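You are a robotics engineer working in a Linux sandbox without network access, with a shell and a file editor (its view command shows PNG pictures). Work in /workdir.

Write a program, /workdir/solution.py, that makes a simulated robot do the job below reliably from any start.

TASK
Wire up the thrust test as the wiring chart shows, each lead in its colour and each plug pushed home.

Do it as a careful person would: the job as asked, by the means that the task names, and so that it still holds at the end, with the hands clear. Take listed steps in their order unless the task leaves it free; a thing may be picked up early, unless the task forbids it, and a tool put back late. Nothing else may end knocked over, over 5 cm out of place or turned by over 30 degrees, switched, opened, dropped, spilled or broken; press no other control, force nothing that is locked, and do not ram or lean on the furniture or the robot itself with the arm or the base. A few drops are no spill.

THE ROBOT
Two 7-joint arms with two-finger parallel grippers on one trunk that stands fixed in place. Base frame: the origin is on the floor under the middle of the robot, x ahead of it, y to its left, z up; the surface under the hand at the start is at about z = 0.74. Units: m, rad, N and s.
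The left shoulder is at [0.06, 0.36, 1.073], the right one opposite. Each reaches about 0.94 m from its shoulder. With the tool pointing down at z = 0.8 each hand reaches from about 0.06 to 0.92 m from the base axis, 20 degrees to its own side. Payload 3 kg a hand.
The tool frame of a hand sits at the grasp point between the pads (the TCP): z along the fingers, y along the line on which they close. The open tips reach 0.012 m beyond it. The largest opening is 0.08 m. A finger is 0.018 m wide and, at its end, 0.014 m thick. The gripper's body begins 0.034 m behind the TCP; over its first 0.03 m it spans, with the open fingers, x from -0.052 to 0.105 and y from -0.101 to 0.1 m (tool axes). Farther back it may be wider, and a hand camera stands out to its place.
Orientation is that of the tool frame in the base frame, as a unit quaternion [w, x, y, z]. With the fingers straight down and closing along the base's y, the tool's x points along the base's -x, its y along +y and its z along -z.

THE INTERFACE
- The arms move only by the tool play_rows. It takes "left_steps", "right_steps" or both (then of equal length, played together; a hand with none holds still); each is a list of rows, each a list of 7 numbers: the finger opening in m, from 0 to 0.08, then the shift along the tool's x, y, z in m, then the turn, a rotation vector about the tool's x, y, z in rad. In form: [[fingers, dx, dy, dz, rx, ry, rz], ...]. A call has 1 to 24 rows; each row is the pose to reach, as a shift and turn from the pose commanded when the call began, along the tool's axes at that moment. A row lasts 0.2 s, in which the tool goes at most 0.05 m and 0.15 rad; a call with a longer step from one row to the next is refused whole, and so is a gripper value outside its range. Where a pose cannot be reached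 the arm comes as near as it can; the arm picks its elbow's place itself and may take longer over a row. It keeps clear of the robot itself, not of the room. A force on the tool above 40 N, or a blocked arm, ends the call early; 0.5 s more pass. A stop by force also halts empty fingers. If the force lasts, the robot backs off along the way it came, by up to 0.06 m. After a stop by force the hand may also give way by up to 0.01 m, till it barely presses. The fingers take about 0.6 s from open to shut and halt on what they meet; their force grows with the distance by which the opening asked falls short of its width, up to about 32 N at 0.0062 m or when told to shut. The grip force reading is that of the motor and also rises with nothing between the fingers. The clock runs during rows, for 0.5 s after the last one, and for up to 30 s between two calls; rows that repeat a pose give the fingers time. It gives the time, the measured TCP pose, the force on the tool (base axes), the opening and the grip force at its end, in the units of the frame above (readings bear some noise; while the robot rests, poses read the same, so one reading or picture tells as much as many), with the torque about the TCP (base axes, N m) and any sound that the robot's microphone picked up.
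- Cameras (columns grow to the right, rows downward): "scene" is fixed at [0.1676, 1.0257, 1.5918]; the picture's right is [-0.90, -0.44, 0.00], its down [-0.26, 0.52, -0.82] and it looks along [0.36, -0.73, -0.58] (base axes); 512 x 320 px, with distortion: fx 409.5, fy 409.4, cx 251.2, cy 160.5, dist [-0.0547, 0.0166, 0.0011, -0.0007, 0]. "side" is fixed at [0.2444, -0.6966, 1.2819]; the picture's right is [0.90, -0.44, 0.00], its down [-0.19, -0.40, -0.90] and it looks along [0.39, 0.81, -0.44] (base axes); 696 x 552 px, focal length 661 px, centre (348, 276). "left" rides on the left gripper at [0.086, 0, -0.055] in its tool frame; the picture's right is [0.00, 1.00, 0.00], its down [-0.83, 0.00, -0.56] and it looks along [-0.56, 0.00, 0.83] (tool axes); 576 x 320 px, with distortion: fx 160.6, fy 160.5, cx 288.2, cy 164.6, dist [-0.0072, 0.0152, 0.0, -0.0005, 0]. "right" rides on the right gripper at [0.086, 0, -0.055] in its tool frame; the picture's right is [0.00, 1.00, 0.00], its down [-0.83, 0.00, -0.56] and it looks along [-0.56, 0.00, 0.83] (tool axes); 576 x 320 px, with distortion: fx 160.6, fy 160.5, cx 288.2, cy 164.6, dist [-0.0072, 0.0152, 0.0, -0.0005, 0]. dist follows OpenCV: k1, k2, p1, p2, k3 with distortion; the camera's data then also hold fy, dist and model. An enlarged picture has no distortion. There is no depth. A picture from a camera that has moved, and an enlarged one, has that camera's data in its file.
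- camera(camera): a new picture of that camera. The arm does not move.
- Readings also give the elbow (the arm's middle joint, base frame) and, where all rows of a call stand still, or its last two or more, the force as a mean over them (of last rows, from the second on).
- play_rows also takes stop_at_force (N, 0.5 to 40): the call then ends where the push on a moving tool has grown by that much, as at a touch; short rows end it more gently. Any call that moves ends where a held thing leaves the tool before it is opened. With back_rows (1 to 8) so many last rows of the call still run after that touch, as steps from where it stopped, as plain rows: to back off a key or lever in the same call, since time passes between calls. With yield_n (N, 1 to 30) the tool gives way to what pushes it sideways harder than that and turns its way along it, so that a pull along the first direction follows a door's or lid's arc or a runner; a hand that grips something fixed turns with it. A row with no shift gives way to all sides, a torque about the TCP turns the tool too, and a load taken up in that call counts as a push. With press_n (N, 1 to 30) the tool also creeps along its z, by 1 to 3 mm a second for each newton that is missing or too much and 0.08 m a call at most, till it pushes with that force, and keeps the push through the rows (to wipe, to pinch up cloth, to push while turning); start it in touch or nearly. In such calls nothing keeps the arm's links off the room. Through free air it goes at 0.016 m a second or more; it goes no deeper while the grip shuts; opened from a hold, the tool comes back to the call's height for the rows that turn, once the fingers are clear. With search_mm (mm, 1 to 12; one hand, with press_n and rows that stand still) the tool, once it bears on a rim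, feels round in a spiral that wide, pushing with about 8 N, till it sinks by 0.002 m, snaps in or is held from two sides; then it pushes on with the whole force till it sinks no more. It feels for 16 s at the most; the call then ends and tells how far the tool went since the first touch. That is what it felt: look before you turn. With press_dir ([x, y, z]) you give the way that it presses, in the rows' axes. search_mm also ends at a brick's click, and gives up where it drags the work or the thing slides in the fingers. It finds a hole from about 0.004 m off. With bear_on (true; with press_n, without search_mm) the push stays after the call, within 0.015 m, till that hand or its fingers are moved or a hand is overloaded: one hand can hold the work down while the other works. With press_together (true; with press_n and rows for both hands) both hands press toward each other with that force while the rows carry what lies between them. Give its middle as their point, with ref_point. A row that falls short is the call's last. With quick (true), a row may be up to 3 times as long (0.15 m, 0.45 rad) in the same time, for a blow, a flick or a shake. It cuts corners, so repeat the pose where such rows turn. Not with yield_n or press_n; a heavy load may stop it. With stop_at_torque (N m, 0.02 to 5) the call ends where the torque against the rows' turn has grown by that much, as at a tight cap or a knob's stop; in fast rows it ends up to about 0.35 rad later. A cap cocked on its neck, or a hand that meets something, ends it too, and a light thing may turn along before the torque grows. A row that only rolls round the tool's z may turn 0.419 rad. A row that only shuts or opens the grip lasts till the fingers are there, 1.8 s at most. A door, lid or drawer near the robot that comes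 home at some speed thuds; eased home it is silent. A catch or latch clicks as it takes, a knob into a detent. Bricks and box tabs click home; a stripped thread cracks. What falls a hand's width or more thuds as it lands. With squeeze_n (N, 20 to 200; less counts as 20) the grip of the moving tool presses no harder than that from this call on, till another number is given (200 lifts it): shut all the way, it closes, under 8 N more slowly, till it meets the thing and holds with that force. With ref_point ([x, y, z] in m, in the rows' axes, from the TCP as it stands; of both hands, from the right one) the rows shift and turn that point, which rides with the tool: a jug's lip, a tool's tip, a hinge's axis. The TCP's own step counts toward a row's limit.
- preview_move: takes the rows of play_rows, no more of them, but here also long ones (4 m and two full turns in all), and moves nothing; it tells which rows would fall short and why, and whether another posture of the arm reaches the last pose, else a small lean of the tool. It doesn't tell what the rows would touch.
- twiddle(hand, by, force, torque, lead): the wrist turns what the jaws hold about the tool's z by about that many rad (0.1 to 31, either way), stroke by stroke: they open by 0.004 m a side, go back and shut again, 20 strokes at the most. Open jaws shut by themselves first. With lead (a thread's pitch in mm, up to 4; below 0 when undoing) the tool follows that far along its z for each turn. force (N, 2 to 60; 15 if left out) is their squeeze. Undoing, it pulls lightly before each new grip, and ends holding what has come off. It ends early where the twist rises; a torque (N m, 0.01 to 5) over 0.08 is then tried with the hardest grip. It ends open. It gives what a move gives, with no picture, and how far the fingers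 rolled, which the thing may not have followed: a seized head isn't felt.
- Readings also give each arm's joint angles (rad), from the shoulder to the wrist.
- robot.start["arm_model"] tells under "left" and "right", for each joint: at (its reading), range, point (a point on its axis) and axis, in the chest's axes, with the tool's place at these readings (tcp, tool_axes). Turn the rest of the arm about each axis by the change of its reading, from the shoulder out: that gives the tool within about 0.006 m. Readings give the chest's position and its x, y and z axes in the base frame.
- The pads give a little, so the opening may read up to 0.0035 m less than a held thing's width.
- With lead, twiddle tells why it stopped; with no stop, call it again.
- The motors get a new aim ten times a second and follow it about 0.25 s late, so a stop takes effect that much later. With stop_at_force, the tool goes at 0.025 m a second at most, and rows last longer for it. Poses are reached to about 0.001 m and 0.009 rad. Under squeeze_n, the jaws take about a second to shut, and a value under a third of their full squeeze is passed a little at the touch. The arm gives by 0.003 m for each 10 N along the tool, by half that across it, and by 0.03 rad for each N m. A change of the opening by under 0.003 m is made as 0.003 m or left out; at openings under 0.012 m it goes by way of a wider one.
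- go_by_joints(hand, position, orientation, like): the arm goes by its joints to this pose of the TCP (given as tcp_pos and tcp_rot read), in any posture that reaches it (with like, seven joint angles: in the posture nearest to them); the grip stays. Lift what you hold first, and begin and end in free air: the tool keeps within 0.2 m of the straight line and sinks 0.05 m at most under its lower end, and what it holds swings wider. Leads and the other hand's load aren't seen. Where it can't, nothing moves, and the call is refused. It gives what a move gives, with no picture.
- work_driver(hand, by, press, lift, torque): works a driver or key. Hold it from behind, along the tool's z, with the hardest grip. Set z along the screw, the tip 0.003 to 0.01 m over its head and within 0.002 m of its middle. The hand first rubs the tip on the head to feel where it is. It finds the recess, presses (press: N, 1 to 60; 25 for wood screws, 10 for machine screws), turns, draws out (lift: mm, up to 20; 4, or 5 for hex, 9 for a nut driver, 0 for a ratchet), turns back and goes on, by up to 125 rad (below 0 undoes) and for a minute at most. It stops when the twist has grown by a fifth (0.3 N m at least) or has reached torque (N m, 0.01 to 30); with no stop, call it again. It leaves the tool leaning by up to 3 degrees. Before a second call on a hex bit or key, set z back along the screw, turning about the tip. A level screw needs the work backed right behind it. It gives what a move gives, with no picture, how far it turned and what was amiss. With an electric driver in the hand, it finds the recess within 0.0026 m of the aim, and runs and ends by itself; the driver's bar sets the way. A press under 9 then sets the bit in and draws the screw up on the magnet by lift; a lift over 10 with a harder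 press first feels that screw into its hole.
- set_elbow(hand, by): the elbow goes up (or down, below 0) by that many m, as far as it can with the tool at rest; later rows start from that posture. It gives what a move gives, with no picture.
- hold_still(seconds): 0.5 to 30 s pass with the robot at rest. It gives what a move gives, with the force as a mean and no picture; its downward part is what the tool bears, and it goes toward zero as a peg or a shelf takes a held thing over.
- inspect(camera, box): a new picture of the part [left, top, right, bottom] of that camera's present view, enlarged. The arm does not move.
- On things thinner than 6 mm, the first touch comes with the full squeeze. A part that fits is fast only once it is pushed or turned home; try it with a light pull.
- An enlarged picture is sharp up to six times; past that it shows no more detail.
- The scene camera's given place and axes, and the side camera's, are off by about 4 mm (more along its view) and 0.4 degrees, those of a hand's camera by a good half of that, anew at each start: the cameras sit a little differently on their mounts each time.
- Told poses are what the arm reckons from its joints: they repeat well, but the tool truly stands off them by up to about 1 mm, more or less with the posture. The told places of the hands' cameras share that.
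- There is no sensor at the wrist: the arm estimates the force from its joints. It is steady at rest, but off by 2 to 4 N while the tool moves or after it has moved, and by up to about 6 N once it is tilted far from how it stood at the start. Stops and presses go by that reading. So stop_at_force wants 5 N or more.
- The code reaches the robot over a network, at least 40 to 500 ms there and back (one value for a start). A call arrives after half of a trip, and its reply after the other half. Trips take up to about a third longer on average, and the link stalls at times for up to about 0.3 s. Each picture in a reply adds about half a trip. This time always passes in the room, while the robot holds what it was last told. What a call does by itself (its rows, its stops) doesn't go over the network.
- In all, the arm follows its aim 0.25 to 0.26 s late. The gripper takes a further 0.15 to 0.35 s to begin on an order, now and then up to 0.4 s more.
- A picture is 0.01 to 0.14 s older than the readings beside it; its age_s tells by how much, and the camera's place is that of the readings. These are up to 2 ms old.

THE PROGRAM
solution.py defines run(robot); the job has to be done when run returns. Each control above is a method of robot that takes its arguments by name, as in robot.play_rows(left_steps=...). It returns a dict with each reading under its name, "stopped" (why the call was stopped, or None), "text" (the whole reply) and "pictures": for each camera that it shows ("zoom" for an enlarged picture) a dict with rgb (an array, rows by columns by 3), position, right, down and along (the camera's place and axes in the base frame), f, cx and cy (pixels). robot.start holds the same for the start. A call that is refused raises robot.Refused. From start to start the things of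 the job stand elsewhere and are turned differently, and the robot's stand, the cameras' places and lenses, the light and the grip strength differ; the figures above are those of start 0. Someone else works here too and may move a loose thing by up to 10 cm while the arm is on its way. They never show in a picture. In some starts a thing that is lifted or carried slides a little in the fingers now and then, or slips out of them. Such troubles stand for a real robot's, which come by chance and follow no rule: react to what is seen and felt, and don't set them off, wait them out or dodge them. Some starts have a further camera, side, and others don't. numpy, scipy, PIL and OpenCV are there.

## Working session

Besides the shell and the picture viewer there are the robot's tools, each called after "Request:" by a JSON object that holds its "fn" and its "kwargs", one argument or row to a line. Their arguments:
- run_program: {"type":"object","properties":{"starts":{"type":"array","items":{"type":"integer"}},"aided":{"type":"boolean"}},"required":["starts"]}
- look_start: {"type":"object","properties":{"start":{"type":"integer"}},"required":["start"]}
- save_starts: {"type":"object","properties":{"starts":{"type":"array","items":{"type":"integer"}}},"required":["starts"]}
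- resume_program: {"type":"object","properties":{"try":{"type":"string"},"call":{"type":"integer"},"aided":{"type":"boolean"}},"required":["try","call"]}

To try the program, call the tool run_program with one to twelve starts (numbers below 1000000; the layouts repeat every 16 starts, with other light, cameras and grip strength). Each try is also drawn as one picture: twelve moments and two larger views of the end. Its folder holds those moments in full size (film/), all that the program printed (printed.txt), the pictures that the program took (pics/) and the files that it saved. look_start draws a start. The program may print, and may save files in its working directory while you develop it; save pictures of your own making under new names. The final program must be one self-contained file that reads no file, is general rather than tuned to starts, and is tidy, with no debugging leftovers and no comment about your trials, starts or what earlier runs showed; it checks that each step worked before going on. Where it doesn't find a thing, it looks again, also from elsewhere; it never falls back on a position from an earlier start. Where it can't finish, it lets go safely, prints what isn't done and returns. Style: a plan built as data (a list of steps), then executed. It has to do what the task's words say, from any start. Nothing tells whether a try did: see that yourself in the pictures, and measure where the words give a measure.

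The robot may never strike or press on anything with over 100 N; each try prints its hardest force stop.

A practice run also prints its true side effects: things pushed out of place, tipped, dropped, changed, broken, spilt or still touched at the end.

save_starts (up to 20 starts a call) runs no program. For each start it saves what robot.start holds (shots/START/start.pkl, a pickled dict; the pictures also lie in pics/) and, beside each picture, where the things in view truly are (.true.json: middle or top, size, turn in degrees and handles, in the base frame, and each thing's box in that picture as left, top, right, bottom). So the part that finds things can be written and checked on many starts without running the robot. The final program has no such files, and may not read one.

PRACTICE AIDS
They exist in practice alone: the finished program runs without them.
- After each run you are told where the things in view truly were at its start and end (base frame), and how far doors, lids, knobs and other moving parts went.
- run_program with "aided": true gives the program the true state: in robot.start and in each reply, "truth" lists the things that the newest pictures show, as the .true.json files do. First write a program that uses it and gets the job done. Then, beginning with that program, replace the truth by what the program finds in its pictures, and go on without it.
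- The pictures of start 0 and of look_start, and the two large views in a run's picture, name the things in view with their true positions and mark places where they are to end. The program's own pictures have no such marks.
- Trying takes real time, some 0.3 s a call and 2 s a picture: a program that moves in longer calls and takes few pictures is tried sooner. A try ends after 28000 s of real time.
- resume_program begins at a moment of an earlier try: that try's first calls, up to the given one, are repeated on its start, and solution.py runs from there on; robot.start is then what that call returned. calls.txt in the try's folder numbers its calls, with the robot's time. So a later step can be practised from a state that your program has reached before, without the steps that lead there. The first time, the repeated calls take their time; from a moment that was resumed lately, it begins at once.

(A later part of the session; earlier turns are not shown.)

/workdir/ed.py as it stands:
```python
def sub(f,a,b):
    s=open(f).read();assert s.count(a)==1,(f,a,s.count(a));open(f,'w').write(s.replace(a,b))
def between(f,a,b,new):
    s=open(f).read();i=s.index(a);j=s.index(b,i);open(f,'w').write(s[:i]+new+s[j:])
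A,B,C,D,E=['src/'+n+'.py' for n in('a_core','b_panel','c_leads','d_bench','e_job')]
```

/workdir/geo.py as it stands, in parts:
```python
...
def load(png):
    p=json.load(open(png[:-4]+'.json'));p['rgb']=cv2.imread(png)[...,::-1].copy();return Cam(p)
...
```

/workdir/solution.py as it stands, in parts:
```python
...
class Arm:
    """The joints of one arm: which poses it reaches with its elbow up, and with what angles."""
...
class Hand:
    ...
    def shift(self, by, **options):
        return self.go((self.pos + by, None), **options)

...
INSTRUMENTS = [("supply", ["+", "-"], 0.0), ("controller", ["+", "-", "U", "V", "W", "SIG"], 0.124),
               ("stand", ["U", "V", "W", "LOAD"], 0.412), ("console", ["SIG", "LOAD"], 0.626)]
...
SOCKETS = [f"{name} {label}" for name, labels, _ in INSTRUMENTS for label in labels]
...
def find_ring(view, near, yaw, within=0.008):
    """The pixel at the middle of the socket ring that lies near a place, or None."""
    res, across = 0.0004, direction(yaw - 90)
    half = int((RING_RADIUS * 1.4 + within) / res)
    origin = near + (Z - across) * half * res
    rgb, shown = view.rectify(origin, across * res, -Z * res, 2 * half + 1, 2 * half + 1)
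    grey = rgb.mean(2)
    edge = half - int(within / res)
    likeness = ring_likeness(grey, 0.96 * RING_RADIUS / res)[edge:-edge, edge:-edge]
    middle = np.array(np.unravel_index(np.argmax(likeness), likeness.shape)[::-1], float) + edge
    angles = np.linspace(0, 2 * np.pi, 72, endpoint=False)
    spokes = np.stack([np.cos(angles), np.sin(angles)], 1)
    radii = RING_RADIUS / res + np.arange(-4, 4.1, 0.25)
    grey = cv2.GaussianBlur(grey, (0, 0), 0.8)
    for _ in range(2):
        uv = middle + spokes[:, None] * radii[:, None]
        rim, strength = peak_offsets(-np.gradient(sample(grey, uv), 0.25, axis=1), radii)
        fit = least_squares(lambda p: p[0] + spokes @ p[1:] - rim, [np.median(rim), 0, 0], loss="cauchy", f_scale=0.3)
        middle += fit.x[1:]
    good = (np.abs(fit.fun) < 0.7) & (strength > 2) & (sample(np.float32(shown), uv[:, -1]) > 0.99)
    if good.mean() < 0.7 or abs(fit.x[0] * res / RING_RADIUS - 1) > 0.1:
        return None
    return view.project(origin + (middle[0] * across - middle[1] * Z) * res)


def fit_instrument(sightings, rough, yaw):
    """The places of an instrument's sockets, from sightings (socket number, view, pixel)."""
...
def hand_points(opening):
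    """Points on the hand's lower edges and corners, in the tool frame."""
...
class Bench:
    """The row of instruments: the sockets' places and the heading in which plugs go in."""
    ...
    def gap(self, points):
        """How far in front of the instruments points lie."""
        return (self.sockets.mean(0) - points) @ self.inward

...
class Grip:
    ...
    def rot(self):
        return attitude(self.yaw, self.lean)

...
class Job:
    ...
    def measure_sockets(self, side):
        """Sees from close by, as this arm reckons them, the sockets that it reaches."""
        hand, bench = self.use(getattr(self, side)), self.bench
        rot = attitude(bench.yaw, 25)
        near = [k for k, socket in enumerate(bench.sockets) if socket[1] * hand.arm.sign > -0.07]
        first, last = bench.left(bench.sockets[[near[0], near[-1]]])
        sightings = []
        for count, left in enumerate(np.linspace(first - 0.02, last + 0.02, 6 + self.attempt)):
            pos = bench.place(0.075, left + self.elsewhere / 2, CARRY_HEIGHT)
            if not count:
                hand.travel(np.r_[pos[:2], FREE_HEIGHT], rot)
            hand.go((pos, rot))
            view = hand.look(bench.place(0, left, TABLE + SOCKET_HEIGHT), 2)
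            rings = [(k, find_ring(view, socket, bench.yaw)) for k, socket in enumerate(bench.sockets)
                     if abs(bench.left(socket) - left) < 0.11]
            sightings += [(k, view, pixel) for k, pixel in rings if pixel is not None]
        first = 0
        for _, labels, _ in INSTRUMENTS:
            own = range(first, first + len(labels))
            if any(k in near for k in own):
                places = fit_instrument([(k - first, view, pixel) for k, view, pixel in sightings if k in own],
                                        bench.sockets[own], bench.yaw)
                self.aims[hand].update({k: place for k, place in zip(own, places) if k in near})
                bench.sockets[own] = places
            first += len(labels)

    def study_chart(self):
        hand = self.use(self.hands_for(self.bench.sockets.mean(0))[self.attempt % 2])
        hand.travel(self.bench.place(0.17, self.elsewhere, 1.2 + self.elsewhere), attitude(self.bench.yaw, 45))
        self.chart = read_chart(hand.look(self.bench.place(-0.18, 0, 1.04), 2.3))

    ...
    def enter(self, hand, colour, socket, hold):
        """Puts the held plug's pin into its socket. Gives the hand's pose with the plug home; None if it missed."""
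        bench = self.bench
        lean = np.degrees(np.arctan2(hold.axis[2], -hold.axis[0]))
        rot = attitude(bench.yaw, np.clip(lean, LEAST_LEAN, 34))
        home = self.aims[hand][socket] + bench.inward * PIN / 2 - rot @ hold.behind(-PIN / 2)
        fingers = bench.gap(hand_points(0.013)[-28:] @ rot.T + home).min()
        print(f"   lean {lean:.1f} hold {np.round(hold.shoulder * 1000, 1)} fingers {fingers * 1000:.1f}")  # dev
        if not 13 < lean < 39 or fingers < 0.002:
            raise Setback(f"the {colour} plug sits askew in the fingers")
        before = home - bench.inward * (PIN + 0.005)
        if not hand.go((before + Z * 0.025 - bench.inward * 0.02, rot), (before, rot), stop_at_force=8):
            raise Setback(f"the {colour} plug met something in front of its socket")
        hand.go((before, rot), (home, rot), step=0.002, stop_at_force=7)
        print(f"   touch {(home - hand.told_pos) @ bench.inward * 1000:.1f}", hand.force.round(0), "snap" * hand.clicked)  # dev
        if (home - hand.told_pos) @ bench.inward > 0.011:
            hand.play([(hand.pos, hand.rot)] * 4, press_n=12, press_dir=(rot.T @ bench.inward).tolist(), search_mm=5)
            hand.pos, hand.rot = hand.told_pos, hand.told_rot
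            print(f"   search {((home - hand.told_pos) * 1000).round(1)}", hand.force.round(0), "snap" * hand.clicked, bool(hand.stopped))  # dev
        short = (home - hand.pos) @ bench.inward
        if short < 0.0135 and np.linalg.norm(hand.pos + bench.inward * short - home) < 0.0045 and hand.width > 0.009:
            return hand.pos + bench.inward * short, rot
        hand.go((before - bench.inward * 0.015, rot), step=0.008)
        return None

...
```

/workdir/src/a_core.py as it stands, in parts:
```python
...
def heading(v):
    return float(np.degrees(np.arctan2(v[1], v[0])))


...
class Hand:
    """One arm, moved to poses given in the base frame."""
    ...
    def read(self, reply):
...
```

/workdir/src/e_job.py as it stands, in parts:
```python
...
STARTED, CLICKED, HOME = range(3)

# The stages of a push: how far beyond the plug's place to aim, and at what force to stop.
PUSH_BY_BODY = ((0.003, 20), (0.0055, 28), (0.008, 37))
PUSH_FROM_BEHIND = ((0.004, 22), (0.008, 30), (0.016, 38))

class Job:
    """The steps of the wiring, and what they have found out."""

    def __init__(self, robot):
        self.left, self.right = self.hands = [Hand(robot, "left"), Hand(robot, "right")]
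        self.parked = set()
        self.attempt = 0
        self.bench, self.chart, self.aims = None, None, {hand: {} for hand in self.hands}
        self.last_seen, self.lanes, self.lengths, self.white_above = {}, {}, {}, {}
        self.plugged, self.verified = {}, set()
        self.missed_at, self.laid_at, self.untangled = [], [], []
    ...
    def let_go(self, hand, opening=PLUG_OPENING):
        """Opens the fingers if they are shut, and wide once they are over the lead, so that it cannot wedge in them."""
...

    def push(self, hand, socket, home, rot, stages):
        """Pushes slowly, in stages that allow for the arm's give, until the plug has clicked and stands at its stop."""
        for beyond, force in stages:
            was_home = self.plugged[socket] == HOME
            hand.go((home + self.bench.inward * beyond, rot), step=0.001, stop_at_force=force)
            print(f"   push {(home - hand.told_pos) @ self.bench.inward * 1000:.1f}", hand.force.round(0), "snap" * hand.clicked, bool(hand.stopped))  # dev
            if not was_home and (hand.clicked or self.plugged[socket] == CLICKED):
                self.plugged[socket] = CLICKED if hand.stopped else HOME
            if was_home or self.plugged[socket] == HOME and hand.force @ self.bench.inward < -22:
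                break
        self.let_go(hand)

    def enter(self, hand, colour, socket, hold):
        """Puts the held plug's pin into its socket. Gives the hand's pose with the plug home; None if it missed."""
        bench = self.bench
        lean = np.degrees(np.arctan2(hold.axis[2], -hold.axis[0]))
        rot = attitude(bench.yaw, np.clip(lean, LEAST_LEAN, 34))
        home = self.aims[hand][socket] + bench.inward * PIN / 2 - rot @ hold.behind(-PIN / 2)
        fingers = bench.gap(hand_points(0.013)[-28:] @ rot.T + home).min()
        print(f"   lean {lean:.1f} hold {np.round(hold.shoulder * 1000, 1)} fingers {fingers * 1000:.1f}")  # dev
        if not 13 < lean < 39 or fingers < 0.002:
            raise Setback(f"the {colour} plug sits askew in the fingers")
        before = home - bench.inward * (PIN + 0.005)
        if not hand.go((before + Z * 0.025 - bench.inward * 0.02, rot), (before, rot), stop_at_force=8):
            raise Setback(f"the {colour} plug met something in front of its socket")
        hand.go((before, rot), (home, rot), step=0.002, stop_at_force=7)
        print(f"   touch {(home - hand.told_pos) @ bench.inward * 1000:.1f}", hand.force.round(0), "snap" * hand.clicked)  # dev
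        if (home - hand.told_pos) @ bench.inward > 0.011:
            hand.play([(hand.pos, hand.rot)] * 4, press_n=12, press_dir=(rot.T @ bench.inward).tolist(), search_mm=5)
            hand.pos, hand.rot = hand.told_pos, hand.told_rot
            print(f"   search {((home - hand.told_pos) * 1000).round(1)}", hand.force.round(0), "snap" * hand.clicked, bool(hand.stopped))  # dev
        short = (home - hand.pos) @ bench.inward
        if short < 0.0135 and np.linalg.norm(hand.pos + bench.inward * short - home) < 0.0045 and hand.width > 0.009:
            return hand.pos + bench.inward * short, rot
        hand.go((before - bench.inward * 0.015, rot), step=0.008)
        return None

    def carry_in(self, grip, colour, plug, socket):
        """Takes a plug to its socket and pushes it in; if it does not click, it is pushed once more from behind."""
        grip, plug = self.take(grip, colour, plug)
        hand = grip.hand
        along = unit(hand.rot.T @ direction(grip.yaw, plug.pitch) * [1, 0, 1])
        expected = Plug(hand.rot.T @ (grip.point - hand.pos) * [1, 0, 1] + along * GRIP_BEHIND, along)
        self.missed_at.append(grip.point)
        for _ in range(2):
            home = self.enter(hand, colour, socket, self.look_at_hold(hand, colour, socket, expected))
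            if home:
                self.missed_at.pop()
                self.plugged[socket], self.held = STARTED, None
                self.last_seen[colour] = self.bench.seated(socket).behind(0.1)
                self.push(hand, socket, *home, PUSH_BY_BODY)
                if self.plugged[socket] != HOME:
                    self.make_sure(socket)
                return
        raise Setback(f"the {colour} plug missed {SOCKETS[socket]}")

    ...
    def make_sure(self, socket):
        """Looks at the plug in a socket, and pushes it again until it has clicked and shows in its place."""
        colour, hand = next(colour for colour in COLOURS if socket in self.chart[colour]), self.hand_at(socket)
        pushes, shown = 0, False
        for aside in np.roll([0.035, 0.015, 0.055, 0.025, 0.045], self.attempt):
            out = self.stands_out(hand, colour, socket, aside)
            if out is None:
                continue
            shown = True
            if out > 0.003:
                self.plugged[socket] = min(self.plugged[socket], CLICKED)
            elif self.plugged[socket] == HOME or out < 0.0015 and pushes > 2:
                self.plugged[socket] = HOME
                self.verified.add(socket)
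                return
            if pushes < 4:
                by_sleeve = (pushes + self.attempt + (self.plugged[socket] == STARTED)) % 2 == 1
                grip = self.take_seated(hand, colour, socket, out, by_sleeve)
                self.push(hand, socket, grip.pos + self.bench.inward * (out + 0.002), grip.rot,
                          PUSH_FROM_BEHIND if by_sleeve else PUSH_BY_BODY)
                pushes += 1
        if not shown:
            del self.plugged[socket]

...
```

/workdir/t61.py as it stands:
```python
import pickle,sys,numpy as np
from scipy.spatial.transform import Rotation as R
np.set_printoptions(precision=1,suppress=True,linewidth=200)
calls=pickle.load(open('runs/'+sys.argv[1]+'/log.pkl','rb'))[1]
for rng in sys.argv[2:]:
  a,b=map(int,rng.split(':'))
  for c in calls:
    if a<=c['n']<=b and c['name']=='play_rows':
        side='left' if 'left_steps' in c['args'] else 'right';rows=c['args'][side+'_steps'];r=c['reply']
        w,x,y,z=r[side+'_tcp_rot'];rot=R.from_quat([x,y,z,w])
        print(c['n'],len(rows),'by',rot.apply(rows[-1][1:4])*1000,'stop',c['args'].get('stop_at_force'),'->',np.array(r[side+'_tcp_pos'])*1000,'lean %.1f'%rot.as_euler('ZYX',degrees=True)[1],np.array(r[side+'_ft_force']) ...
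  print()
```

```bash
cd /workdir && python3 - <<'E'
import glob,pickle,numpy as np
for d in sorted(glob.glob('runs/02[02]_*')):
    ex=pickle.load(open(d+'/log.pkl','rb'))[2];s=np.array(ex['sockets'])
    print(d,ex['yaw'],'%.2f'%(np.degrees(np.arctan2(*(s[0]-s[-1])[1::-1]))-90),((s[[0,1,2,7,8,11,12,13],0]-np.round(s[:,0].mean(),2))*1000).round(1),((s[[0,2,8,12],2]-0.78)*1000).round(1))
E
grep -n "" runs/022_start84/notes.txt | sed -n '108,152p' | cut -c1-150; python3 t61.py 022_start84 648:652 662:667 677:682; python3 t61.py 022_start74 266:270 281:285 296:300
```

```text
runs/020_start37 0.0 -0.10 [ 0.3  0.4  0.7 -0.  -0.5  0.2 -1.1 -0.9] [ 0.1  0.   0.1 -1. ]
runs/020_start47 0.0 0.09 [ 0.1  0.1 -0.1 -0.3  0.2  0.2  1.3  1.2] [ 0.6  0.7  0.4 -1.1]
runs/020_start49 0.0 -0.07 [ 0.2  0.4  0.7  0.2  0.4  0.7 -0.6 -0.6] [ 0.4  0.6  0.6 -0.7]
runs/020_start58 -1.0 -0.11 [-0.4 -0.9 -0.1  0.7  0.9  0.1 -1.5 -1.7] [ 0.5  0.1 -0.1 -1.7]
runs/020_start61 0.0 0.08 [-0.6 -0.7  0.1 -0.2 -0.3  0.   0.4  0.4] [ 0.6 -0.  -0.2 -0.4]
runs/020_start68 0.0 -0.04 [ 0.1  0.2  0.4  0.6 -0.8 -1.2 -0.2 -0.4] [-0.6 -0.7 -0.5 -1. ]
runs/022_start58 0.0 0.10 [-2.1 -2.2 -1.1 -0.5 -1.2 -0.9 -0.8 -0.9] [0.8 0.2 0.2 0.4]
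runs/022_start65 0.0 -0.02 [-1.3 -1.4 -1.2 -1.7 -1.6 -0.9 -1.5 -1.6] [-0.2 -0.4 -0.8  0.2]
runs/022_start66 1.0 -0.03 [-0.4  0.1 -0.3 -0.3 -1.2 -0.1 -1.  -0.8] [-0.2  0.2  0.6  1.5]
runs/022_start74 0.0 -0.00 [-1.5 -1.5 -1.2 -1.2 -1.4 -0.9 -1.2 -1.5] [ 0.5  0.3  0.6 -0.2]
runs/022_start79 0.0 -0.14 [ 0.   0.2 -0.3  0.  -0.2 -0.6 -1.8 -1.6] [ 0.2  0.1 -0.   1.8]
runs/022_start84 -1.0 -0.08 [-0.5 -1.  -0.7  0.  -1.5 -1.9 -0.9 -1.5] [ 0.4  0.7 -0.7 -0.8]
108:[608 1305s]    close 0.60
109:[614 1323s]    lean 25.2 hold [-16.   0.  15.] fingers 11.0
110:[616 1332s]    touch 5.8 [ 1. -0. -1.] 
111:[617 1335s]    push 3.0 [-15.   2.   3.]  False
112:[618 1338s]    push -4.0 [-22.   2.   6.] snap False
113:[619 1339s]    push -5.4 [-22.   3.   5.] snap False
114:[635 1364s] green -> 10: gap 0.155 left 0.191 yaw -1 z 0.747 clutter 0.0
115:[641 1376s]    close 0.78
116:[646 1401s]    lean 22.5 hold [-15.6   0.   15.9] fingers 5.6
117:[648 1411s]    touch 10.0 [ 2. -1. -1.] 
118:[649 1415s]    push 3.9 [-1. -1. -1.]  True
119:[650 1418s]    push 3.0 [-0. -2. -1.]  True
120:[651 1421s]    push 0.6 [-28.  -4.   3.]  False
121:[659 1432s]    seat green out 3.2 share 0.84 [0.81, 0.84, 0.72, 0.5, 0.41]
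122:[664 1444s]    push 6.1 [-1. -2.  1.]  True
123:[665 1448s]    push 1.0 [-2. -2.  1.]  True
124:[666 1451s]    push -1.4 [-0. -2.  1.]  True
125:[674 1461s]    seat green out 0.9 share 0.81 [0.81, 0.75, 0.41, 0.5, 0.38]
126:[679 1472s]    push 2.4 [-0. -2.  1.]  True
127:[680 1474s]    push 1.6 [-24.  -5.   6.] snap False
128:[688 1487s]    seat green out 0.5 share 0.66 [0.66, 0.59, 0.34, 0.34, 0.28]
129:[695 1499s] green -> 5: gap 0.184 left 0.102 yaw 98 z 0.747 clutter 0.0
130:[695 1499s]    rearrange behind 0.017 clutter 0 cost 0.02 by [ 0.004 -0.027 -0.007] turn -139 -> gap 0.160 left 0.058 yaw -1
131:[700 1509s]    close 0.84
132:[716 1543s] green -> 5: gap 0.156 left 0.053 yaw -1 z 0.746 clutter 0.0
133:[721 1552s]    close 0.76
134:[726 1565s]    lean 22.6 hold [-16.1   0.   14.9] fingers 8.3
135:[728 1575s]    touch 10.6 [ 2. -1. -3.] 
136:[729 1578s]    push 3.4 [-20.   4.   3.]  False
137:[730 1581s]    push -1.3 [-34.   4.   6.] snap False
138:[738 1594s]    seat red out -0.6 share 0.91 [0.91, 0.53, 0.38, 0.22, 0.12]
139:[742 1597s]    seat black out -1.2 share 0.94 [0.94, 0.38, 0.22, 0.12, 0.16]
140:[746 1601s]    seat red out -0.5 share 0.94 [0.94, 0.69, 0.41, 0.28, 0.22]
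141:[750 1605s]    seat black out -0.7 share 0.94 [0.94, 0.41, 0.38, 0.25, 0.12]
142:[754 1608s]    seat yellow out -0.2 share 0.88 [0.88, 0.81, 0.5, 0.06, 0.06]
143:[758 1612s]    seat green out -0.3 share 0.88 [0.88, 0.75, 0.53, 0.06, 0.06]
144:[762 1616s]    seat blue out -0.0 share 0.84 [0.84, 0.5, 0.5, 0.22, 0.12]
145:[767 1627s]    seat pale out -0.2 share 0.66 [0.66, 0.53, 0.38, 0.06, 0.06]
146:[771 1631s]    seat yellow out -0.7 share 0.72 [0.72, 0.56, 0.56, 0.34, 0.22]
147:[775 1634s]    seat blue out -0.8 share 0.59 [0.59, 0.34, 0.44, 0.16, 0.19]
148:[779 1638s]    seat green out 0.5 share 0.75 [0.75, 0.72, 0.34, 0.44, 0.25]
149:[783 1641s]    seat pale out -0.8 share 0.94 [0.94, 0.59, 0.41, 0.25, 0.19]
150:[787 1644s]    seat pale out 0.6 share 0.91 [0.91, 0.88, 0.47, 0.47, 0.31]
151:[791 1648s]    seat pale out -0.6 share 0.72 [0.72, 0.5, 0.47, 0.34, 0.31]
152:[792 1652s] All plugs are home.
648 13 by [23.  -0.4  0.1] stop 7 -> [ 777.7 -171.7  788.5] lean 22.7 [ 2.3 -1.1 -1.4] w 11.5 30.4 stopped in row 10 (right hand): the force on the tool changed by as much as was asked; the None
649 14 by [13.  -0.2 -0.2] stop 20 -> [ 783.8 -171.6  788.5] lean 21.9 [-0.6 -1.3 -1.4] w 11.5 30.1 stopped in row 14 (right hand): the force on the tool changed by as much as was asked; the None
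650 10 by [ 9.4 -0.3  0.1] stop 28 -> [ 784.7 -171.9  788.3] lean 22.3 [-0.3 -1.8 -0.7] w 11.5 29.9 stopped in row 10 (right hand): the force on the tool changed by as much as was asked; the None
651 12 by [11.  -0.2  0.2] stop 37 -> [ 787.1 -171.9  787.9] lean 22.3 [-27.8  -4.2   3.1] w 11.5 30.3 None None
652 6 by [0. 0. 0.] stop None -> [ 787.2 -171.9  788. ] lean 22.3 [-0.7 -1.6 -1.2] w 22.7 0.1 None None

662 5 by [ -0.2   0.  -45. ] stop 8 -> [ 760.5 -171.1  787.1] lean 17.7 [ 0.2 -1.8 -0.2] w 15.4 0.0 None None
663 6 by [0. 0. 0.] stop None -> [ 760.5 -171.2  787.2] lean 17.7 [ 0.2 -2.2  0.6] w 5.3 30.2 None None
664 10 by [ 9.2 -0.2 -0.1] stop 22 -> [ 760.5 -171.1  787.4] lean 17.1 [-0.7 -2.2  0.9] w 5.3 30.1 stopped in row 9 (right hand): the force on the tool changed by as much as was asked; the  None
665 15 by [14.1 -0.7 -0. ] stop 30 -> [ 765.6 -171.4  784.2] lean 17.4 [-2.  -2.2  1.3] w 6.4 29.4 stopped in row 15 (right hand): the force on the tool changed by as much as was asked; the None
666 18 by [17.1 -0.6  2.9] stop 38 -> [ 768.  -171.3  784. ] lean 16.7 [-0.4 -1.8  1.1] w 6.4 30.3 stopped in row 14 (right hand): the force on the tool passed its limit at 41 N (the readin None
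667 6 by [0. 0. 0.] stop None -> [ 768.1 -171.6  783.3] lean 16.7 [-0.2 -1.8 -0.7] w 22.4 0.0 None None

677 5 by [ -0.1   0.  -45. ] stop 8 -> [ 786.  -171.7  784.6] lean 17.8 [-0.2 -1.4  0.7] w 23.2 0.0 None None
678 6 by [0. 0. 0.] stop None -> [ 786.1 -172.   784.8] lean 17.8 [-0.1 -1.7  0.9] w 11.8 29.7 None None
679 6 by [ 5.9 -0.1 -0.1] stop 20 -> [ 786.2 -171.8  784.8] lean 17.5 [-0.4 -1.5  0.7] w 11.8 30.3 stopped in row 6 (right hand): the force on the tool changed by as much as was asked; the  None
680 8 by [ 7.9 -0.4 -0.4] stop 28 -> [ 787.  -171.7  784.5] lean 17.8 [-24.3  -4.8   6.5] w 11.8 30.3 None snap
681 6 by [0. 0. 0.] stop None -> [ 787.  -171.7  784.5] lean 17.8 [ 0.  -1.9  0.5] w 23.0 0.0 None None
682 3 by [-4.9 -0.  30. ] stop None -> [ 789.2 -172.   812.8] lean 18.4 [ 1.2 -1.2 -0.5] w 23.0 0.2 None None

266 4 by [0. 0. 0.] stop None -> [ 735.  -248.9  787.4] lean 21.3 [-2.5  1.9  0.7] w 11.5 36.2 stopped in row 4 (right hand): it sank and bears again, or is held from two sides; the com None
267 7 by [ 6.4 -0.  -0. ] stop 20 -> [ 735.2 -248.6  787.4] lean 21.0 [-3.1  0.6  2.1] w 11.5 36.0 stopped in row 7 (right hand): the force on the tool changed by as much as was asked; the  None
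268 9 by [ 8.7 -0.3  0. ] stop 28 -> [ 735.6 -248.5  787.2] lean 21.1 [-3.5  1.9  2.6] w 11.5 35.9 stopped in row 9 (right hand): the force on the tool changed by as much as was asked; the  None
269 11 by [10.8 -0.4  0.2] stop 37 -> [ 737.8 -248.6  787.2] lean 20.9 [-29.7   1.2   7.7] w 11.5 36.3 None None
270 6 by [0. 0. 0.] stop None -> [ 737.8 -248.6  787.2] lean 20.7 [-1.3  1.1  0.8] w 22.3 0.0 None None

281 6 by [0. 0. 0.] stop None -> [ 713.5 -249.   787.5] lean 17.7 [-2.5 -0.1  0.4] w 5.4 36.3 None None
282 8 by [ 7.8 -0.  -0.1] stop 22 -> [ 713.6 -248.5  787.7] lean 17.1 [-3.1  0.   1.3] w 5.4 35.7 stopped in row 8 (right hand): the force on the tool changed by as much as was asked; the  None
283 12 by [11.5 -0.3  0.3] stop 30 -> [ 713.6 -248.5  787.4] lean 17.9 [-4.6  0.4  2.1] w 5.4 36.0 stopped in row 11 (right hand): the force on the tool changed by as much as was asked; the None
284 18 by [17.6 -0.2  0.3] stop 38 -> [ 714.1 -248.7  787.5] lean 17.7 [-6.   0.5  2.1] w 5.4 36.0 stopped in row 14 (right hand): the force on the tool changed by as much as was asked; the None
285 6 by [0. 0. 0.] stop None -> [ 714.1 -248.7  787.5] lean 17.7 [-2.1  0.   0.8] w 23.4 0.0 None None

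296 6 by [0. 0. 0.] stop None -> [ 735.1 -248.8  785.2] lean 17.7 [-2.   0.6  1.5] w 11.5 36.3 None None
297 7 by [ 6.5  0.  -0.1] stop 20 -> [ 735.3 -248.4  785.1] lean 17.5 [-2.  -0.3  1.7] w 11.5 36.2 stopped in row 7 (right hand): the force on the tool changed by as much as was asked; the  None
298 10 by [ 9.3 -0.4 -0.3] stop 28 -> [ 737.  -248.7  785. ] lean 17.7 [-5.5  0.4  2.1] w 11.5 35.4 stopped in row 10 (right hand): the force on the tool changed by as much as was asked; the snap
299 11 by [10.1 -0.2 -0.3] stop 37 -> [ 737.5 -248.4  784.9] lean 17.2 [-34.4  -1.2   9.8] w 11.5 36.3 None None
300 6 by [0. 0. 0.] stop None -> [ 737.5 -248.4  785. ] lean 17.2 [-2.1 -0.9  1.5] w 22.7 0.0 None None
```

```bash
cd /workdir && cat > p.py <<'E'
from ed import *
between(E,"""        first = 0
        for _, labels, _ in INSTRUMENTS:""","    def study_chart","""        for _ in range(2):
            for own in np.split(np.arange(len(SOCKETS)), np.cumsum([len(labels) for _, labels, _ in INSTRUMENTS])[:-1]):
                if any(k in near for k in own):
                    places = fit_instrument([(k - own[0], view, pixel) for k, view, pixel in sightings if k in own],
                                            bench.sockets[own], bench.yaw)
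                    self.aims[hand].update({k: place for k, place in zip(own, places) if k in near})
                    bench.sockets[own] = places
            measured = [k for aims in self.aims.values() for k in aims]
            bench.yaw = heading(bench.sockets[min(measured)] - bench.sockets[max(measured)]) - 90

""")
sub(E,"""        fingers = bench.gap(hand_points(0.013)[-28:] @ rot.T + home).min()
""","""        fingers = np.min((self.aims[hand][socket] - home - hand_points(0.013)[-28:] @ rot.T) @ bench.inward)
""")
E
PYTHONPATH=. python3 p.py
cat > exp8.py <<'E'

# ---- push experiment
def run(robot):
    side=SIDE;np.set_printoptions(precision=1,suppress=True)
    h=Hand.__new__(Hand);h.side=side;h.clicked=False;h.read(robot.start);R0=h.told_rot;p0=h.told_pos;f0=h.force
    for i in range(14):
        by=np.array([0.001,0,0.001*LIFT]);rows=[[0.0,*(R0.T@by*k/2).tolist(),0,0,0] for k in(1,2)]
        h.read(robot.play_rows(**{side+'_steps':rows},**OPT))
        print(i,(h.told_pos-p0)*1000,h.force-f0,'%.1f'%np.degrees(Rotation.from_matrix(R0.T@h.told_rot).as_rotvec()[1]),'snap'*h.clicked,str(h.stopped or '')[:60],end=' | ')
        if h.stopped or h.clicked and h.force[0]<-30: break
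E
mk(){ (cat src/a_core.py; echo "SIDE='$1';LIFT=$2;OPT=$3"; cat exp8.py) > solution.py; }; mk right 0 "{}"; declare -f mk > mk.sh
```

```text
(no output)
```

Request:
{"fn": "resume_program", "kwargs": {
  "try": "022_start74",
  "call": 266
}}

```text
start 74: the program ran to its end; ended at 532 s after 14 calls; force stops 0; side effects: rig white lead b is still touched; picture: runs/023_start74/film.png
truly, at the start (base frame, m): black lead middle [0.6, 0.328, 0.743]; black plug middle [0.678, 0.385, 0.746], turned -69.0 degrees; black plug middle [0.697, 0.337, 0.746], turned -69.0 degrees; green lead middle [0.514, 0.206, 0.742]; green plug middle [0.601, 0.269, 0.746], turned -68.0 degrees; green plug middle [0.62, 0.22, 0.746], turned -68.0 degrees; red lead middle [0.555, 0.116, 0.743]; red plug middle [0.644, 0.156, 0.746], turned -80.0 degrees; red plug middle [0.644, 0.129, 0.747], turned -60.0 degrees; yellow lead middle [0.623, 0.063, 0.745]; yellow plug middle [0.722, 0.059, 0.746], turned -104.0 degrees; yellow plug middle [0.711, 0.008, 0.746], turned -111.0 degrees; white lead middle [0.523, -0.062, 0.742]; white plug middle [0.639, -0.041, 0.746], turned -85.0 degrees; white plug middle [0.628, -0.056, 0.746], turned -77.0 degrees; blue lead middle [0.572, -0.129, 0.743]
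truly, at the end (base frame, m): black lead middle [0.491, 0.367, 0.743]; black plug middle [0.576, 0.401, 0.747], turned -93.0 degrees; black plug middle [0.592, 0.333, 0.747], turned -93.0 degrees; green lead middle [0.514, 0.206, 0.742]; green plug middle [0.601, 0.269, 0.746], turned -68.0 degrees; green plug middle [0.62, 0.22, 0.746], turned -68.0 degrees; red lead middle [0.501, 0.148, 0.746]; red plug middle [0.591, 0.163, 0.747], turned -103.0 degrees; red plug middle [0.596, 0.119, 0.747], turned -93.0 degrees; yellow lead middle [0.469, 0.07, 0.744]; yellow plug middle [0.545, 0.107, 0.747], turned -109.0 degrees; yellow plug middle [0.574, -0.006, 0.747], turned -118.0 degrees; white lead middle [0.596, -0.199, 0.753]; white plug middle [0.598, -0.046, 0.747], turned -25.0 degrees; white plug middle [0.745, -0.249, 0.779], turned -90.0 degrees; blue lead middle [0.504, -0.173, 0.743]
0 [0. 0. 0.] [-3.9 -0.6  1.7] 0.1   | 1 [0.1 0.1 0. ] [-8.  -0.8  2.3] 0.2   | 2 [0.1 0.1 0. ] [-8.  -0.9  2.7] 0.2   | 3 [0.1 0.1 0. ] [-13.   -1.3   5.2] 0.3   | 4 [0.1 0.1 0. ] [-17.3  -1.5   6.3] 0.5   | 5 [0.1 0.2 0. ] [-17.3  -1.5   6.4] 0.5   | 6 [ 0.4  0.2 -0.1] [-21.2  -1.8   7.3] 0.5   | 7 [ 0.5  0.2 -0.1] [-24.3  -3.    8.1] 0.6   | 8 [0.9 0.  0. ] [-25.9  -2.4   8.2] 0.7   | 9 [ 1.1  0.  -0.1] [-28.4  -3.3   9.1] 0.8   | 10 [ 1.4  0.  -0.1] [-29.8  -2.6   9. ] 0.8   | 11 [ 1.4  0.2 -0.2] [-32.4  -3.6  10. ] 0.9   | 12 [ 2.9  0.1 -0.3] [-30.9  -3.   10. ] 1.0   | 13 [ 3.6  0.  -0.4] [-29.9  -3.1   8.7] 1.1   |
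```

```bash
cd /workdir && . ./mk.sh && mk right 0.25 "{}"
```

```text
(no output)
```

Request:
{"fn": "resume_program", "kwargs": {
  "try": "022_start74",
  "call": 266
}}

```text
start 74: the program ran to its end; ended at 532 s after 14 calls; force stops 0; side effects: rig white lead b is still touched; picture: runs/024_start74/film.png
truly, at the start (base frame, m): black lead middle [0.6, 0.328, 0.743]; black plug middle [0.678, 0.385, 0.746], turned -69.0 degrees; black plug middle [0.697, 0.337, 0.746], turned -69.0 degrees; green lead middle [0.514, 0.206, 0.742]; green plug middle [0.601, 0.269, 0.746], turned -68.0 degrees; green plug middle [0.62, 0.22, 0.746], turned -68.0 degrees; red lead middle [0.555, 0.116, 0.743]; red plug middle [0.644, 0.156, 0.746], turned -80.0 degrees; red plug middle [0.644, 0.129, 0.747], turned -60.0 degrees; yellow lead middle [0.623, 0.063, 0.745]; yellow plug middle [0.722, 0.059, 0.746], turned -104.0 degrees; yellow plug middle [0.711, 0.008, 0.746], turned -111.0 degrees; white lead middle [0.523, -0.062, 0.742]; white plug middle [0.639, -0.041, 0.746], turned -85.0 degrees; white plug middle [0.628, -0.056, 0.746], turned -77.0 degrees; blue lead middle [0.572, -0.129, 0.743]
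truly, at the end (base frame, m): black lead middle [0.491, 0.367, 0.743]; black plug middle [0.576, 0.401, 0.747], turned -93.0 degrees; black plug middle [0.592, 0.333, 0.747], turned -93.0 degrees; green lead middle [0.514, 0.206, 0.742]; green plug middle [0.601, 0.269, 0.746], turned -68.0 degrees; green plug middle [0.62, 0.22, 0.746], turned -68.0 degrees; red lead middle [0.501, 0.148, 0.746]; red plug middle [0.591, 0.163, 0.747], turned -103.0 degrees; red plug middle [0.596, 0.119, 0.747], turned -93.0 degrees; yellow lead middle [0.469, 0.07, 0.744]; yellow plug middle [0.545, 0.107, 0.747], turned -109.0 degrees; yellow plug middle [0.574, -0.006, 0.747], turned -118.0 degrees; white lead middle [0.598, -0.199, 0.754]; white plug middle [0.598, -0.046, 0.747], turned -25.0 degrees; white plug middle [0.748, -0.249, 0.779], turned -90.0 degrees; blue lead middle [0.504, -0.173, 0.743]
0 [0. 0. 0.] [-3.9 -0.6  1.7] 0.1   | 1 [0.1 0.1 0. ] [-8.2 -0.9  2.9] 0.2   | 2 [0.1 0.1 0. ] [-7.9 -0.9  2.7] 0.2   | 3 [0.1 0.1 0.1] [-11.4  -0.9   2.1] 0.5   | 4 [0.3 0.2 0.1] [-15.   -1.2   2.6] 0.5   | 5 [0.3 0.2 0.1] [-15.4  -1.2   2.9] 0.5   | 6 [0.8 0.1 0.2] [-18.8  -1.5   3.4] 0.6   | 7 [1.1 0.1 0.3] [-19.   -1.7   1.9] 0.8   | 8 [2.3 0.1 0.2] [-19.9  -1.7   2.2] 0.8   | 9 [3. 0. 0.] [-19.4  -1.8   2.5] 0.8   | 10 [4.3 0.3 0.5] [-18.4  -2.1   0.5] 1.0 snap  | 11 [4.4 0.3 0.5] [-18.4  -2.1   0.7] 0.9 snap  | 12 [5.1 0.1 0.2] [-21.5  -2.2   1.6] 1.1 snap  | 13 [5.1 0.2 0.2] [-22.5  -2.4   1.9] 1.1 snap  |
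```

```bash
cd /workdir && cat > exp9.py <<'E'

def run(robot):
    side=SIDE;np.set_printoptions(precision=1,suppress=True)
    h=Hand.__new__(Hand);h.side=side;h.clicked=False;h.read(robot.start);R0=h.told_rot;p0=h.told_pos;f0=h.force
    for n in (7,3,3,3):
        by=np.array([0.001,0,0.001*LIFT]);rows=[[0.0,*(R0.T@by*(k+1)).tolist(),0,0,0] for k in range(n)]
        h.read(robot.play_rows(**{side+'_steps':rows},**OPT))
        print(n,(h.told_pos-p0)*1000,h.force-f0,np.degrees(Rotation.from_matrix(R0.T@h.told_rot).as_rotvec()),'snap'*h.clicked,str(h.stopped or '')[:60],end=' | ')
        if h.stopped or h.clicked and h.force[0]<-30: break
E
(cat src/a_core.py; echo "SIDE='right';LIFT=0;OPT=dict(yield_n=2,stop_at_force=36)"; cat exp9.py) > solution.py; python3 - <<'E'
# side load against push, at the end of unstopped push stages
import glob,pickle,numpy as np
rows=[]
for d in sorted(glob.glob('/workdir/runs/02[02]_*')+glob.glob('/workdir/runs/019_*')):
    calls=pickle.load(open(d+'/log.pkl','rb'))[1]
    for i,c in enumerate(calls):
        if c['stack'][:3]==['play','go','push'] and c['stack'][3]=='carry_in' and not c['reply']['stopped']:
            side='left' if 'left_steps' in c['args'] else 'right';r=c['reply']
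            j=next(k for k in range(i,len(calls)) if 'set_fingers' in calls[k]['stack'])
            f=np.array(r[side+'_ft_force'])-calls[j]['reply'][side+'_ft_force']
            if f[0]<-15: rows.append((side=='left',round(r[side+'_tcp_pos'][0]*20-0.3)/20,r[side+'_tcp_pos'][1],*f))
rows=np.array(rows)
for L in(1,0):
  for x in np.unique(rows[:,1]):
    for lo,hi in((-.45,-.2),(-.2,-.1),(-.1,0.05),(0.05,.2),(.2,.3),(.3,.5)):
        q=rows[(rows[:,0]==L)&(rows[:,1]==x)&(rows[:,2]>lo)&(rows[:,2]<=hi)]
        if len(q)>2: print('left' if L else 'right',x,lo,hi,len(q),'y/x %.2f+-%.2f z/x %.2f+-%.2f'%(np.mean(-q[:,4]/q[:,3]),np.std(q[:,4]/q[:,3]),np.mean(-q[:,5]/q[:,3]),np.std(q[:,5]/q[:,3])))
E
```

```text
left 0.7 -0.1 0.05 11 y/x 0.23+-0.07 z/x 0.24+-0.08
left 0.7 0.05 0.2 22 y/x 0.19+-0.13 z/x 0.17+-0.15
left 0.7 0.2 0.3 19 y/x 0.07+-0.05 z/x 0.23+-0.06
left 0.7 0.3 0.5 22 y/x 0.00+-0.05 z/x 0.21+-0.05
left 0.75 -0.1 0.05 12 y/x 0.29+-0.09 z/x 0.18+-0.04
left 0.75 0.05 0.2 31 y/x 0.18+-0.07 z/x 0.19+-0.07
left 0.75 0.2 0.3 16 y/x 0.08+-0.07 z/x 0.21+-0.06
left 0.75 0.3 0.5 21 y/x 0.03+-0.05 z/x 0.21+-0.06
left 0.8 -0.1 0.05 5 y/x 0.25+-0.06 z/x 0.14+-0.06
left 0.8 0.05 0.2 11 y/x 0.19+-0.05 z/x 0.15+-0.06
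left 0.8 0.2 0.3 7 y/x 0.12+-0.05 z/x 0.16+-0.09
left 0.8 0.3 0.5 8 y/x 0.08+-0.05 z/x 0.20+-0.03
right 0.7 -0.45 -0.2 9 y/x -0.02+-0.06 z/x 0.24+-0.06
right 0.7 -0.2 -0.1 14 y/x -0.11+-0.05 z/x 0.21+-0.06
right 0.7 -0.1 0.05 12 y/x -0.14+-0.06 z/x 0.12+-0.15
right 0.75 -0.45 -0.2 16 y/x 0.01+-0.10 z/x 0.21+-0.06
right 0.75 -0.2 -0.1 20 y/x -0.09+-0.08 z/x 0.18+-0.06
right 0.75 -0.1 0.05 16 y/x -0.16+-0.08 z/x 0.16+-0.12
right 0.8 -0.45 -0.2 11 y/x -0.02+-0.08 z/x 0.19+-0.06
right 0.8 -0.2 -0.1 9 y/x -0.10+-0.04 z/x 0.14+-0.07
right 0.8 -0.1 0.05 7 y/x -0.16+-0.05 z/x 0.20+-0.03
```

Request:
{"fn": "resume_program", "kwargs": {
  "try": "022_start74",
  "call": 266
}}

```text
start 74: the program ran to its end; ended at 522 s after 4 calls; force stops 0; side effects: rig white lead b is still touched; picture: runs/025_start74/film.png
truly, at the start (base frame, m): black lead middle [0.6, 0.328, 0.743]; black plug middle [0.678, 0.385, 0.746], turned -69.0 degrees; black plug middle [0.697, 0.337, 0.746], turned -69.0 degrees; green lead middle [0.514, 0.206, 0.742]; green plug middle [0.601, 0.269, 0.746], turned -68.0 degrees; green plug middle [0.62, 0.22, 0.746], turned -68.0 degrees; red lead middle [0.555, 0.116, 0.743]; red plug middle [0.644, 0.156, 0.746], turned -80.0 degrees; red plug middle [0.644, 0.129, 0.747], turned -60.0 degrees; yellow lead middle [0.623, 0.063, 0.745]; yellow plug middle [0.722, 0.059, 0.746], turned -104.0 degrees; yellow plug middle [0.711, 0.008, 0.746], turned -111.0 degrees; white lead middle [0.523, -0.062, 0.742]; white plug middle [0.639, -0.041, 0.746], turned -85.0 degrees; white plug middle [0.628, -0.056, 0.746], turned -77.0 degrees; blue lead middle [0.572, -0.129, 0.743]
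truly, at the end (base frame, m): black lead middle [0.491, 0.367, 0.743]; black plug middle [0.576, 0.401, 0.747], turned -93.0 degrees; black plug middle [0.592, 0.333, 0.747], turned -93.0 degrees; green lead middle [0.514, 0.206, 0.742]; green plug middle [0.601, 0.269, 0.746], turned -68.0 degrees; green plug middle [0.62, 0.22, 0.746], turned -68.0 degrees; red lead middle [0.501, 0.148, 0.746]; red plug middle [0.591, 0.163, 0.747], turned -103.0 degrees; red plug middle [0.596, 0.119, 0.747], turned -93.0 degrees; yellow lead middle [0.469, 0.07, 0.744]; yellow plug middle [0.545, 0.107, 0.747], turned -109.0 degrees; yellow plug middle [0.574, -0.006, 0.747], turned -118.0 degrees; white lead middle [0.598, -0.199, 0.754]; white plug middle [0.598, -0.046, 0.747], turned -25.0 degrees; white plug middle [0.748, -0.249, 0.779], turned -90.0 degrees; blue lead middle [0.504, -0.173, 0.743]
7 [0.5 0.1 0.1] [-18.1  -0.7   3.5] [-0.   0.6 -0. ]   | 3 [2.7 0.  0.2] [-22.3  -1.3   3.9] [ 0.1  0.9 -0.1]   | 3 [4.8 0.2 0.2] [-23.2  -2.4   3.5] [0.1 1.1 0.1] snap  | 3 [5.2 0.2 0.3] [-29.4  -1.9   5.1] [ 0.1  1.2 -0. ] snap  |
```

```bash
cd /workdir && cat > p.py <<'E'
from ed import *
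between(E,"""
# The stages of a push:""","""

class Job:""","")
between(E,"    def push(self","    def enter(","""    def push(self, hand, socket, farthest):
        \"\"\"Pushes in short stages, giving way sideways lest the pin bind, till the plug has clicked and stands firm.\"\"\"
        inward = self.bench.inward
        for _ in range(14):
            hand.shift(inward * 0.003, step=0.001, yield_n=2)
            force = -hand.force @ inward
            print(f"   push {(farthest - hand.told_pos) @ inward * 1000:.1f}", hand.force.round(0), "snap" * hand.clicked, bool(hand.stopped))  # dev
            if self.plugged[socket] == CLICKED and force > (20 if hand.clicked else 30):
                self.plugged[socket] = HOME
            elif hand.clicked:
                self.plugged[socket] = CLICKED
            if self.plugged[socket] == HOME or force > 34 or hand.stopped or (hand.told_pos - farthest) @ inward > 0:
                break
        self.let_go(hand)

""")
sub(E,"Gives the hand's pose with the plug home; None if it missed.","Gives the hand's place with the plug home; None if it missed.")
sub(E,"            return hand.pos + bench.inward * short, rot\n","            return hand.pos + bench.inward * short\n")
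sub(E,"            if home:\n","            if home is not None:\n")
sub(E,"self.push(hand, socket, *home, PUSH_BY_BODY)","self.push(hand, socket, home + self.bench.inward * 0.004)")
sub(E,"""                self.push(hand, socket, grip.pos + self.bench.inward * (out + 0.002), grip.rot,
                          PUSH_FROM_BEHIND if by_sleeve else PUSH_BY_BODY)
""","""                self.push(hand, socket, grip.pos + self.bench.inward * (out + (0.011 if by_sleeve else 0.005)))
""")
E
PYTHONPATH=. python3 p.py; sed -n '/^STARTED/,/^class Job/p' src/e_job.py
cat > exp10.py <<'E'

def run(robot):
    h=Hand.__new__(Hand);h.side=SIDE;h.robot=robot;h.clicked=False;h.read(robot.start);h.pos,h.rot=h.told_pos,h.told_rot;h.opening=0.0
    h.arm=Arm.__new__(Arm);h.arm.sign=1 if SIDE=='left' else -1
    j=Job.__new__(Job);j.bench=Bench(None,0.0);j.plugged={0:STARTED}
    j.push(h,0,h.pos+X*(SHORT+0.004));print(j.plugged)
E
(cat src/[a-y]_*.py; echo "SIDE='right';SHORT=0.01"; cat exp10.py) > solution.py
```

```text
STARTED, CLICKED, HOME = range(3)


class Job:
```

Request:
{"fn": "resume_program", "kwargs": {
  "try": "022_start84",
  "call": 648
}}

```text
start 84: the program ran to its end; ended at 1432 s after 12 calls; force stops 0; side effects: none; picture: runs/026_start84/film.png
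truly, at the start (base frame, m): black lead middle [0.629, 0.33, 0.743]; black plug middle [0.724, 0.35, 0.746], turned -94.0 degrees; black plug middle [0.72, 0.298, 0.746], turned -94.0 degrees; green lead middle [0.597, 0.189, 0.742]; green plug middle [0.688, 0.245, 0.746], turned -73.0 degrees; green plug middle [0.704, 0.195, 0.746], turned -73.0 degrees; red lead middle [0.664, 0.104, 0.743]; red plug middle [0.761, 0.112, 0.746], turned -101.0 degrees; red plug middle [0.751, 0.061, 0.746], turned -101.0 degrees; yellow lead middle [0.641, -0.009, 0.742]; yellow plug middle [0.742, 0.007, 0.746], turned -96.0 degrees; yellow plug middle [0.736, -0.045, 0.746], turned -96.0 degrees; white lead middle [0.627, -0.122, 0.743]; white plug middle [0.735, -0.087, 0.746], turned -81.0 degrees; white plug middle [0.741, -0.132, 0.746], turned -92.0 degrees; blue lead middle [0.611, -0.142, 0.745]
truly, at the end (base frame, m): black lead middle [0.713, 0.217, 0.761]; black plug middle [0.8, 0.284, 0.78], turned -90.0 degrees; black plug middle [0.8, 0.16, 0.78], turned -90.0 degrees; green lead middle [0.67, -0.076, 0.752]; green plug middle [0.628, 0.093, 0.747], turned 8.0 degrees; green plug middle [0.797, -0.171, 0.78], turned -91.0 degrees; red lead middle [0.713, 0.269, 0.762]; red plug middle [0.8, 0.326, 0.78], turned -90.0 degrees; red plug middle [0.8, 0.203, 0.78], turned -90.0 degrees; yellow lead middle [0.72, 0.013, 0.764]; yellow plug middle [0.8, 0.117, 0.78], turned -91.0 degrees; yellow plug middle [0.8, -0.085, 0.78], turned -90.0 degrees; white lead middle [0.722, -0.154, 0.765]; white plug middle [0.798, -0.013, 0.78], turned -89.0 degrees; white plug middle [0.798, -0.298, 0.78], turned -90.0 degrees; blue lead middle [0.735, -0.057, 0.771]
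   push 13.4 [-7. -2.  0.]  False
   push 10.9 [-8. -2.  1.]  False
   push 9.3 [-12.  -3.   2.]  False
   push 8.5 [-20.  -5.   3.]  False
   push 7.3 [-26.  -6.   3.]  False
   push 5.5 [-29.  -6.   5.]  False
   push 3.0 [-30.  -6.   5.]  False
   push -1.0 [-26.  -4.   4.]  False
{0: 0}
```

Request:
{"fn": "resume_program", "kwargs": {
  "try": "022_start74",
  "call": 266
}}

```text
start 74: the program ran to its end; ended at 532 s after 9 calls; force stops 0; side effects: none; picture: runs/027_start74/film.png
truly, at the start (base frame, m): black lead middle [0.6, 0.328, 0.743]; black plug middle [0.678, 0.385, 0.746], turned -69.0 degrees; black plug middle [0.697, 0.337, 0.746], turned -69.0 degrees; green lead middle [0.514, 0.206, 0.742]; green plug middle [0.601, 0.269, 0.746], turned -68.0 degrees; green plug middle [0.62, 0.22, 0.746], turned -68.0 degrees; red lead middle [0.555, 0.116, 0.743]; red plug middle [0.644, 0.156, 0.746], turned -80.0 degrees; red plug middle [0.644, 0.129, 0.747], turned -60.0 degrees; yellow lead middle [0.623, 0.063, 0.745]; yellow plug middle [0.722, 0.059, 0.746], turned -104.0 degrees; yellow plug middle [0.711, 0.008, 0.746], turned -111.0 degrees; white lead middle [0.523, -0.062, 0.742]; white plug middle [0.639, -0.041, 0.746], turned -85.0 degrees; white plug middle [0.628, -0.056, 0.746], turned -77.0 degrees; blue lead middle [0.572, -0.129, 0.743]
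truly, at the end (base frame, m): black lead middle [0.491, 0.367, 0.743]; black plug middle [0.576, 0.401, 0.747], turned -93.0 degrees; black plug middle [0.592, 0.333, 0.747], turned -93.0 degrees; green lead middle [0.514, 0.206, 0.742]; green plug middle [0.601, 0.269, 0.746], turned -68.0 degrees; green plug middle [0.62, 0.22, 0.746], turned -68.0 degrees; red lead middle [0.501, 0.148, 0.746]; red plug middle [0.591, 0.163, 0.747], turned -103.0 degrees; red plug middle [0.596, 0.119, 0.747], turned -93.0 degrees; yellow lead middle [0.469, 0.07, 0.744]; yellow plug middle [0.545, 0.107, 0.747], turned -109.0 degrees; yellow plug middle [0.574, -0.006, 0.747], turned -118.0 degrees; white lead middle [0.597, -0.199, 0.754]; white plug middle [0.598, -0.046, 0.747], turned -25.0 degrees; white plug middle [0.746, -0.249, 0.779], turned -90.0 degrees; blue lead middle [0.504, -0.173, 0.743]
   push 13.9 [-10.   1.   3.]  False
   push 13.8 [-19.   1.   5.]  False
   push 12.8 [-28.  -0.   8.]  False
   push 11.0 [-31.  -1.   9.]  False
   push 9.8 [-35.  -1.  10.]  False
{0: 0}
```

```bash
cd /workdir && cat > p.py <<'E'
from ed import *
sub(E,"""        inward = self.bench.inward
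        for _ in range(14):
            hand.shift(inward * 0.003, step=0.001, yield_n=2)
            force = -hand.force @ inward
""","""        inward, at_rest, relief = self.bench.inward, hand.force, np.zeros(3)
        for _ in range(14):
            hand.shift(inward * 0.003 + relief, step=0.001)
            force = (at_rest - hand.force) @ inward
            relief = ARM_GIVE * (hand.force - at_rest + inward * force) + Z * ARM_SAG * (force > 5)
""")
sub(E,"""STARTED, CLICKED, HOME = range(3)
""","""STARTED, CLICKED, HOME = range(3)
ARM_GIVE = 0.0003  # Metres for each newton from the side.
ARM_SAG = 0.0004  # How far the hand tends to sink in each stage of a push.
""")
E
PYTHONPATH=. python3 p.py; (cat src/[a-y]_*.py; echo "SIDE='right';SHORT=0.01"; cat exp10.py) > solution.py
```

```text
(no output)
```

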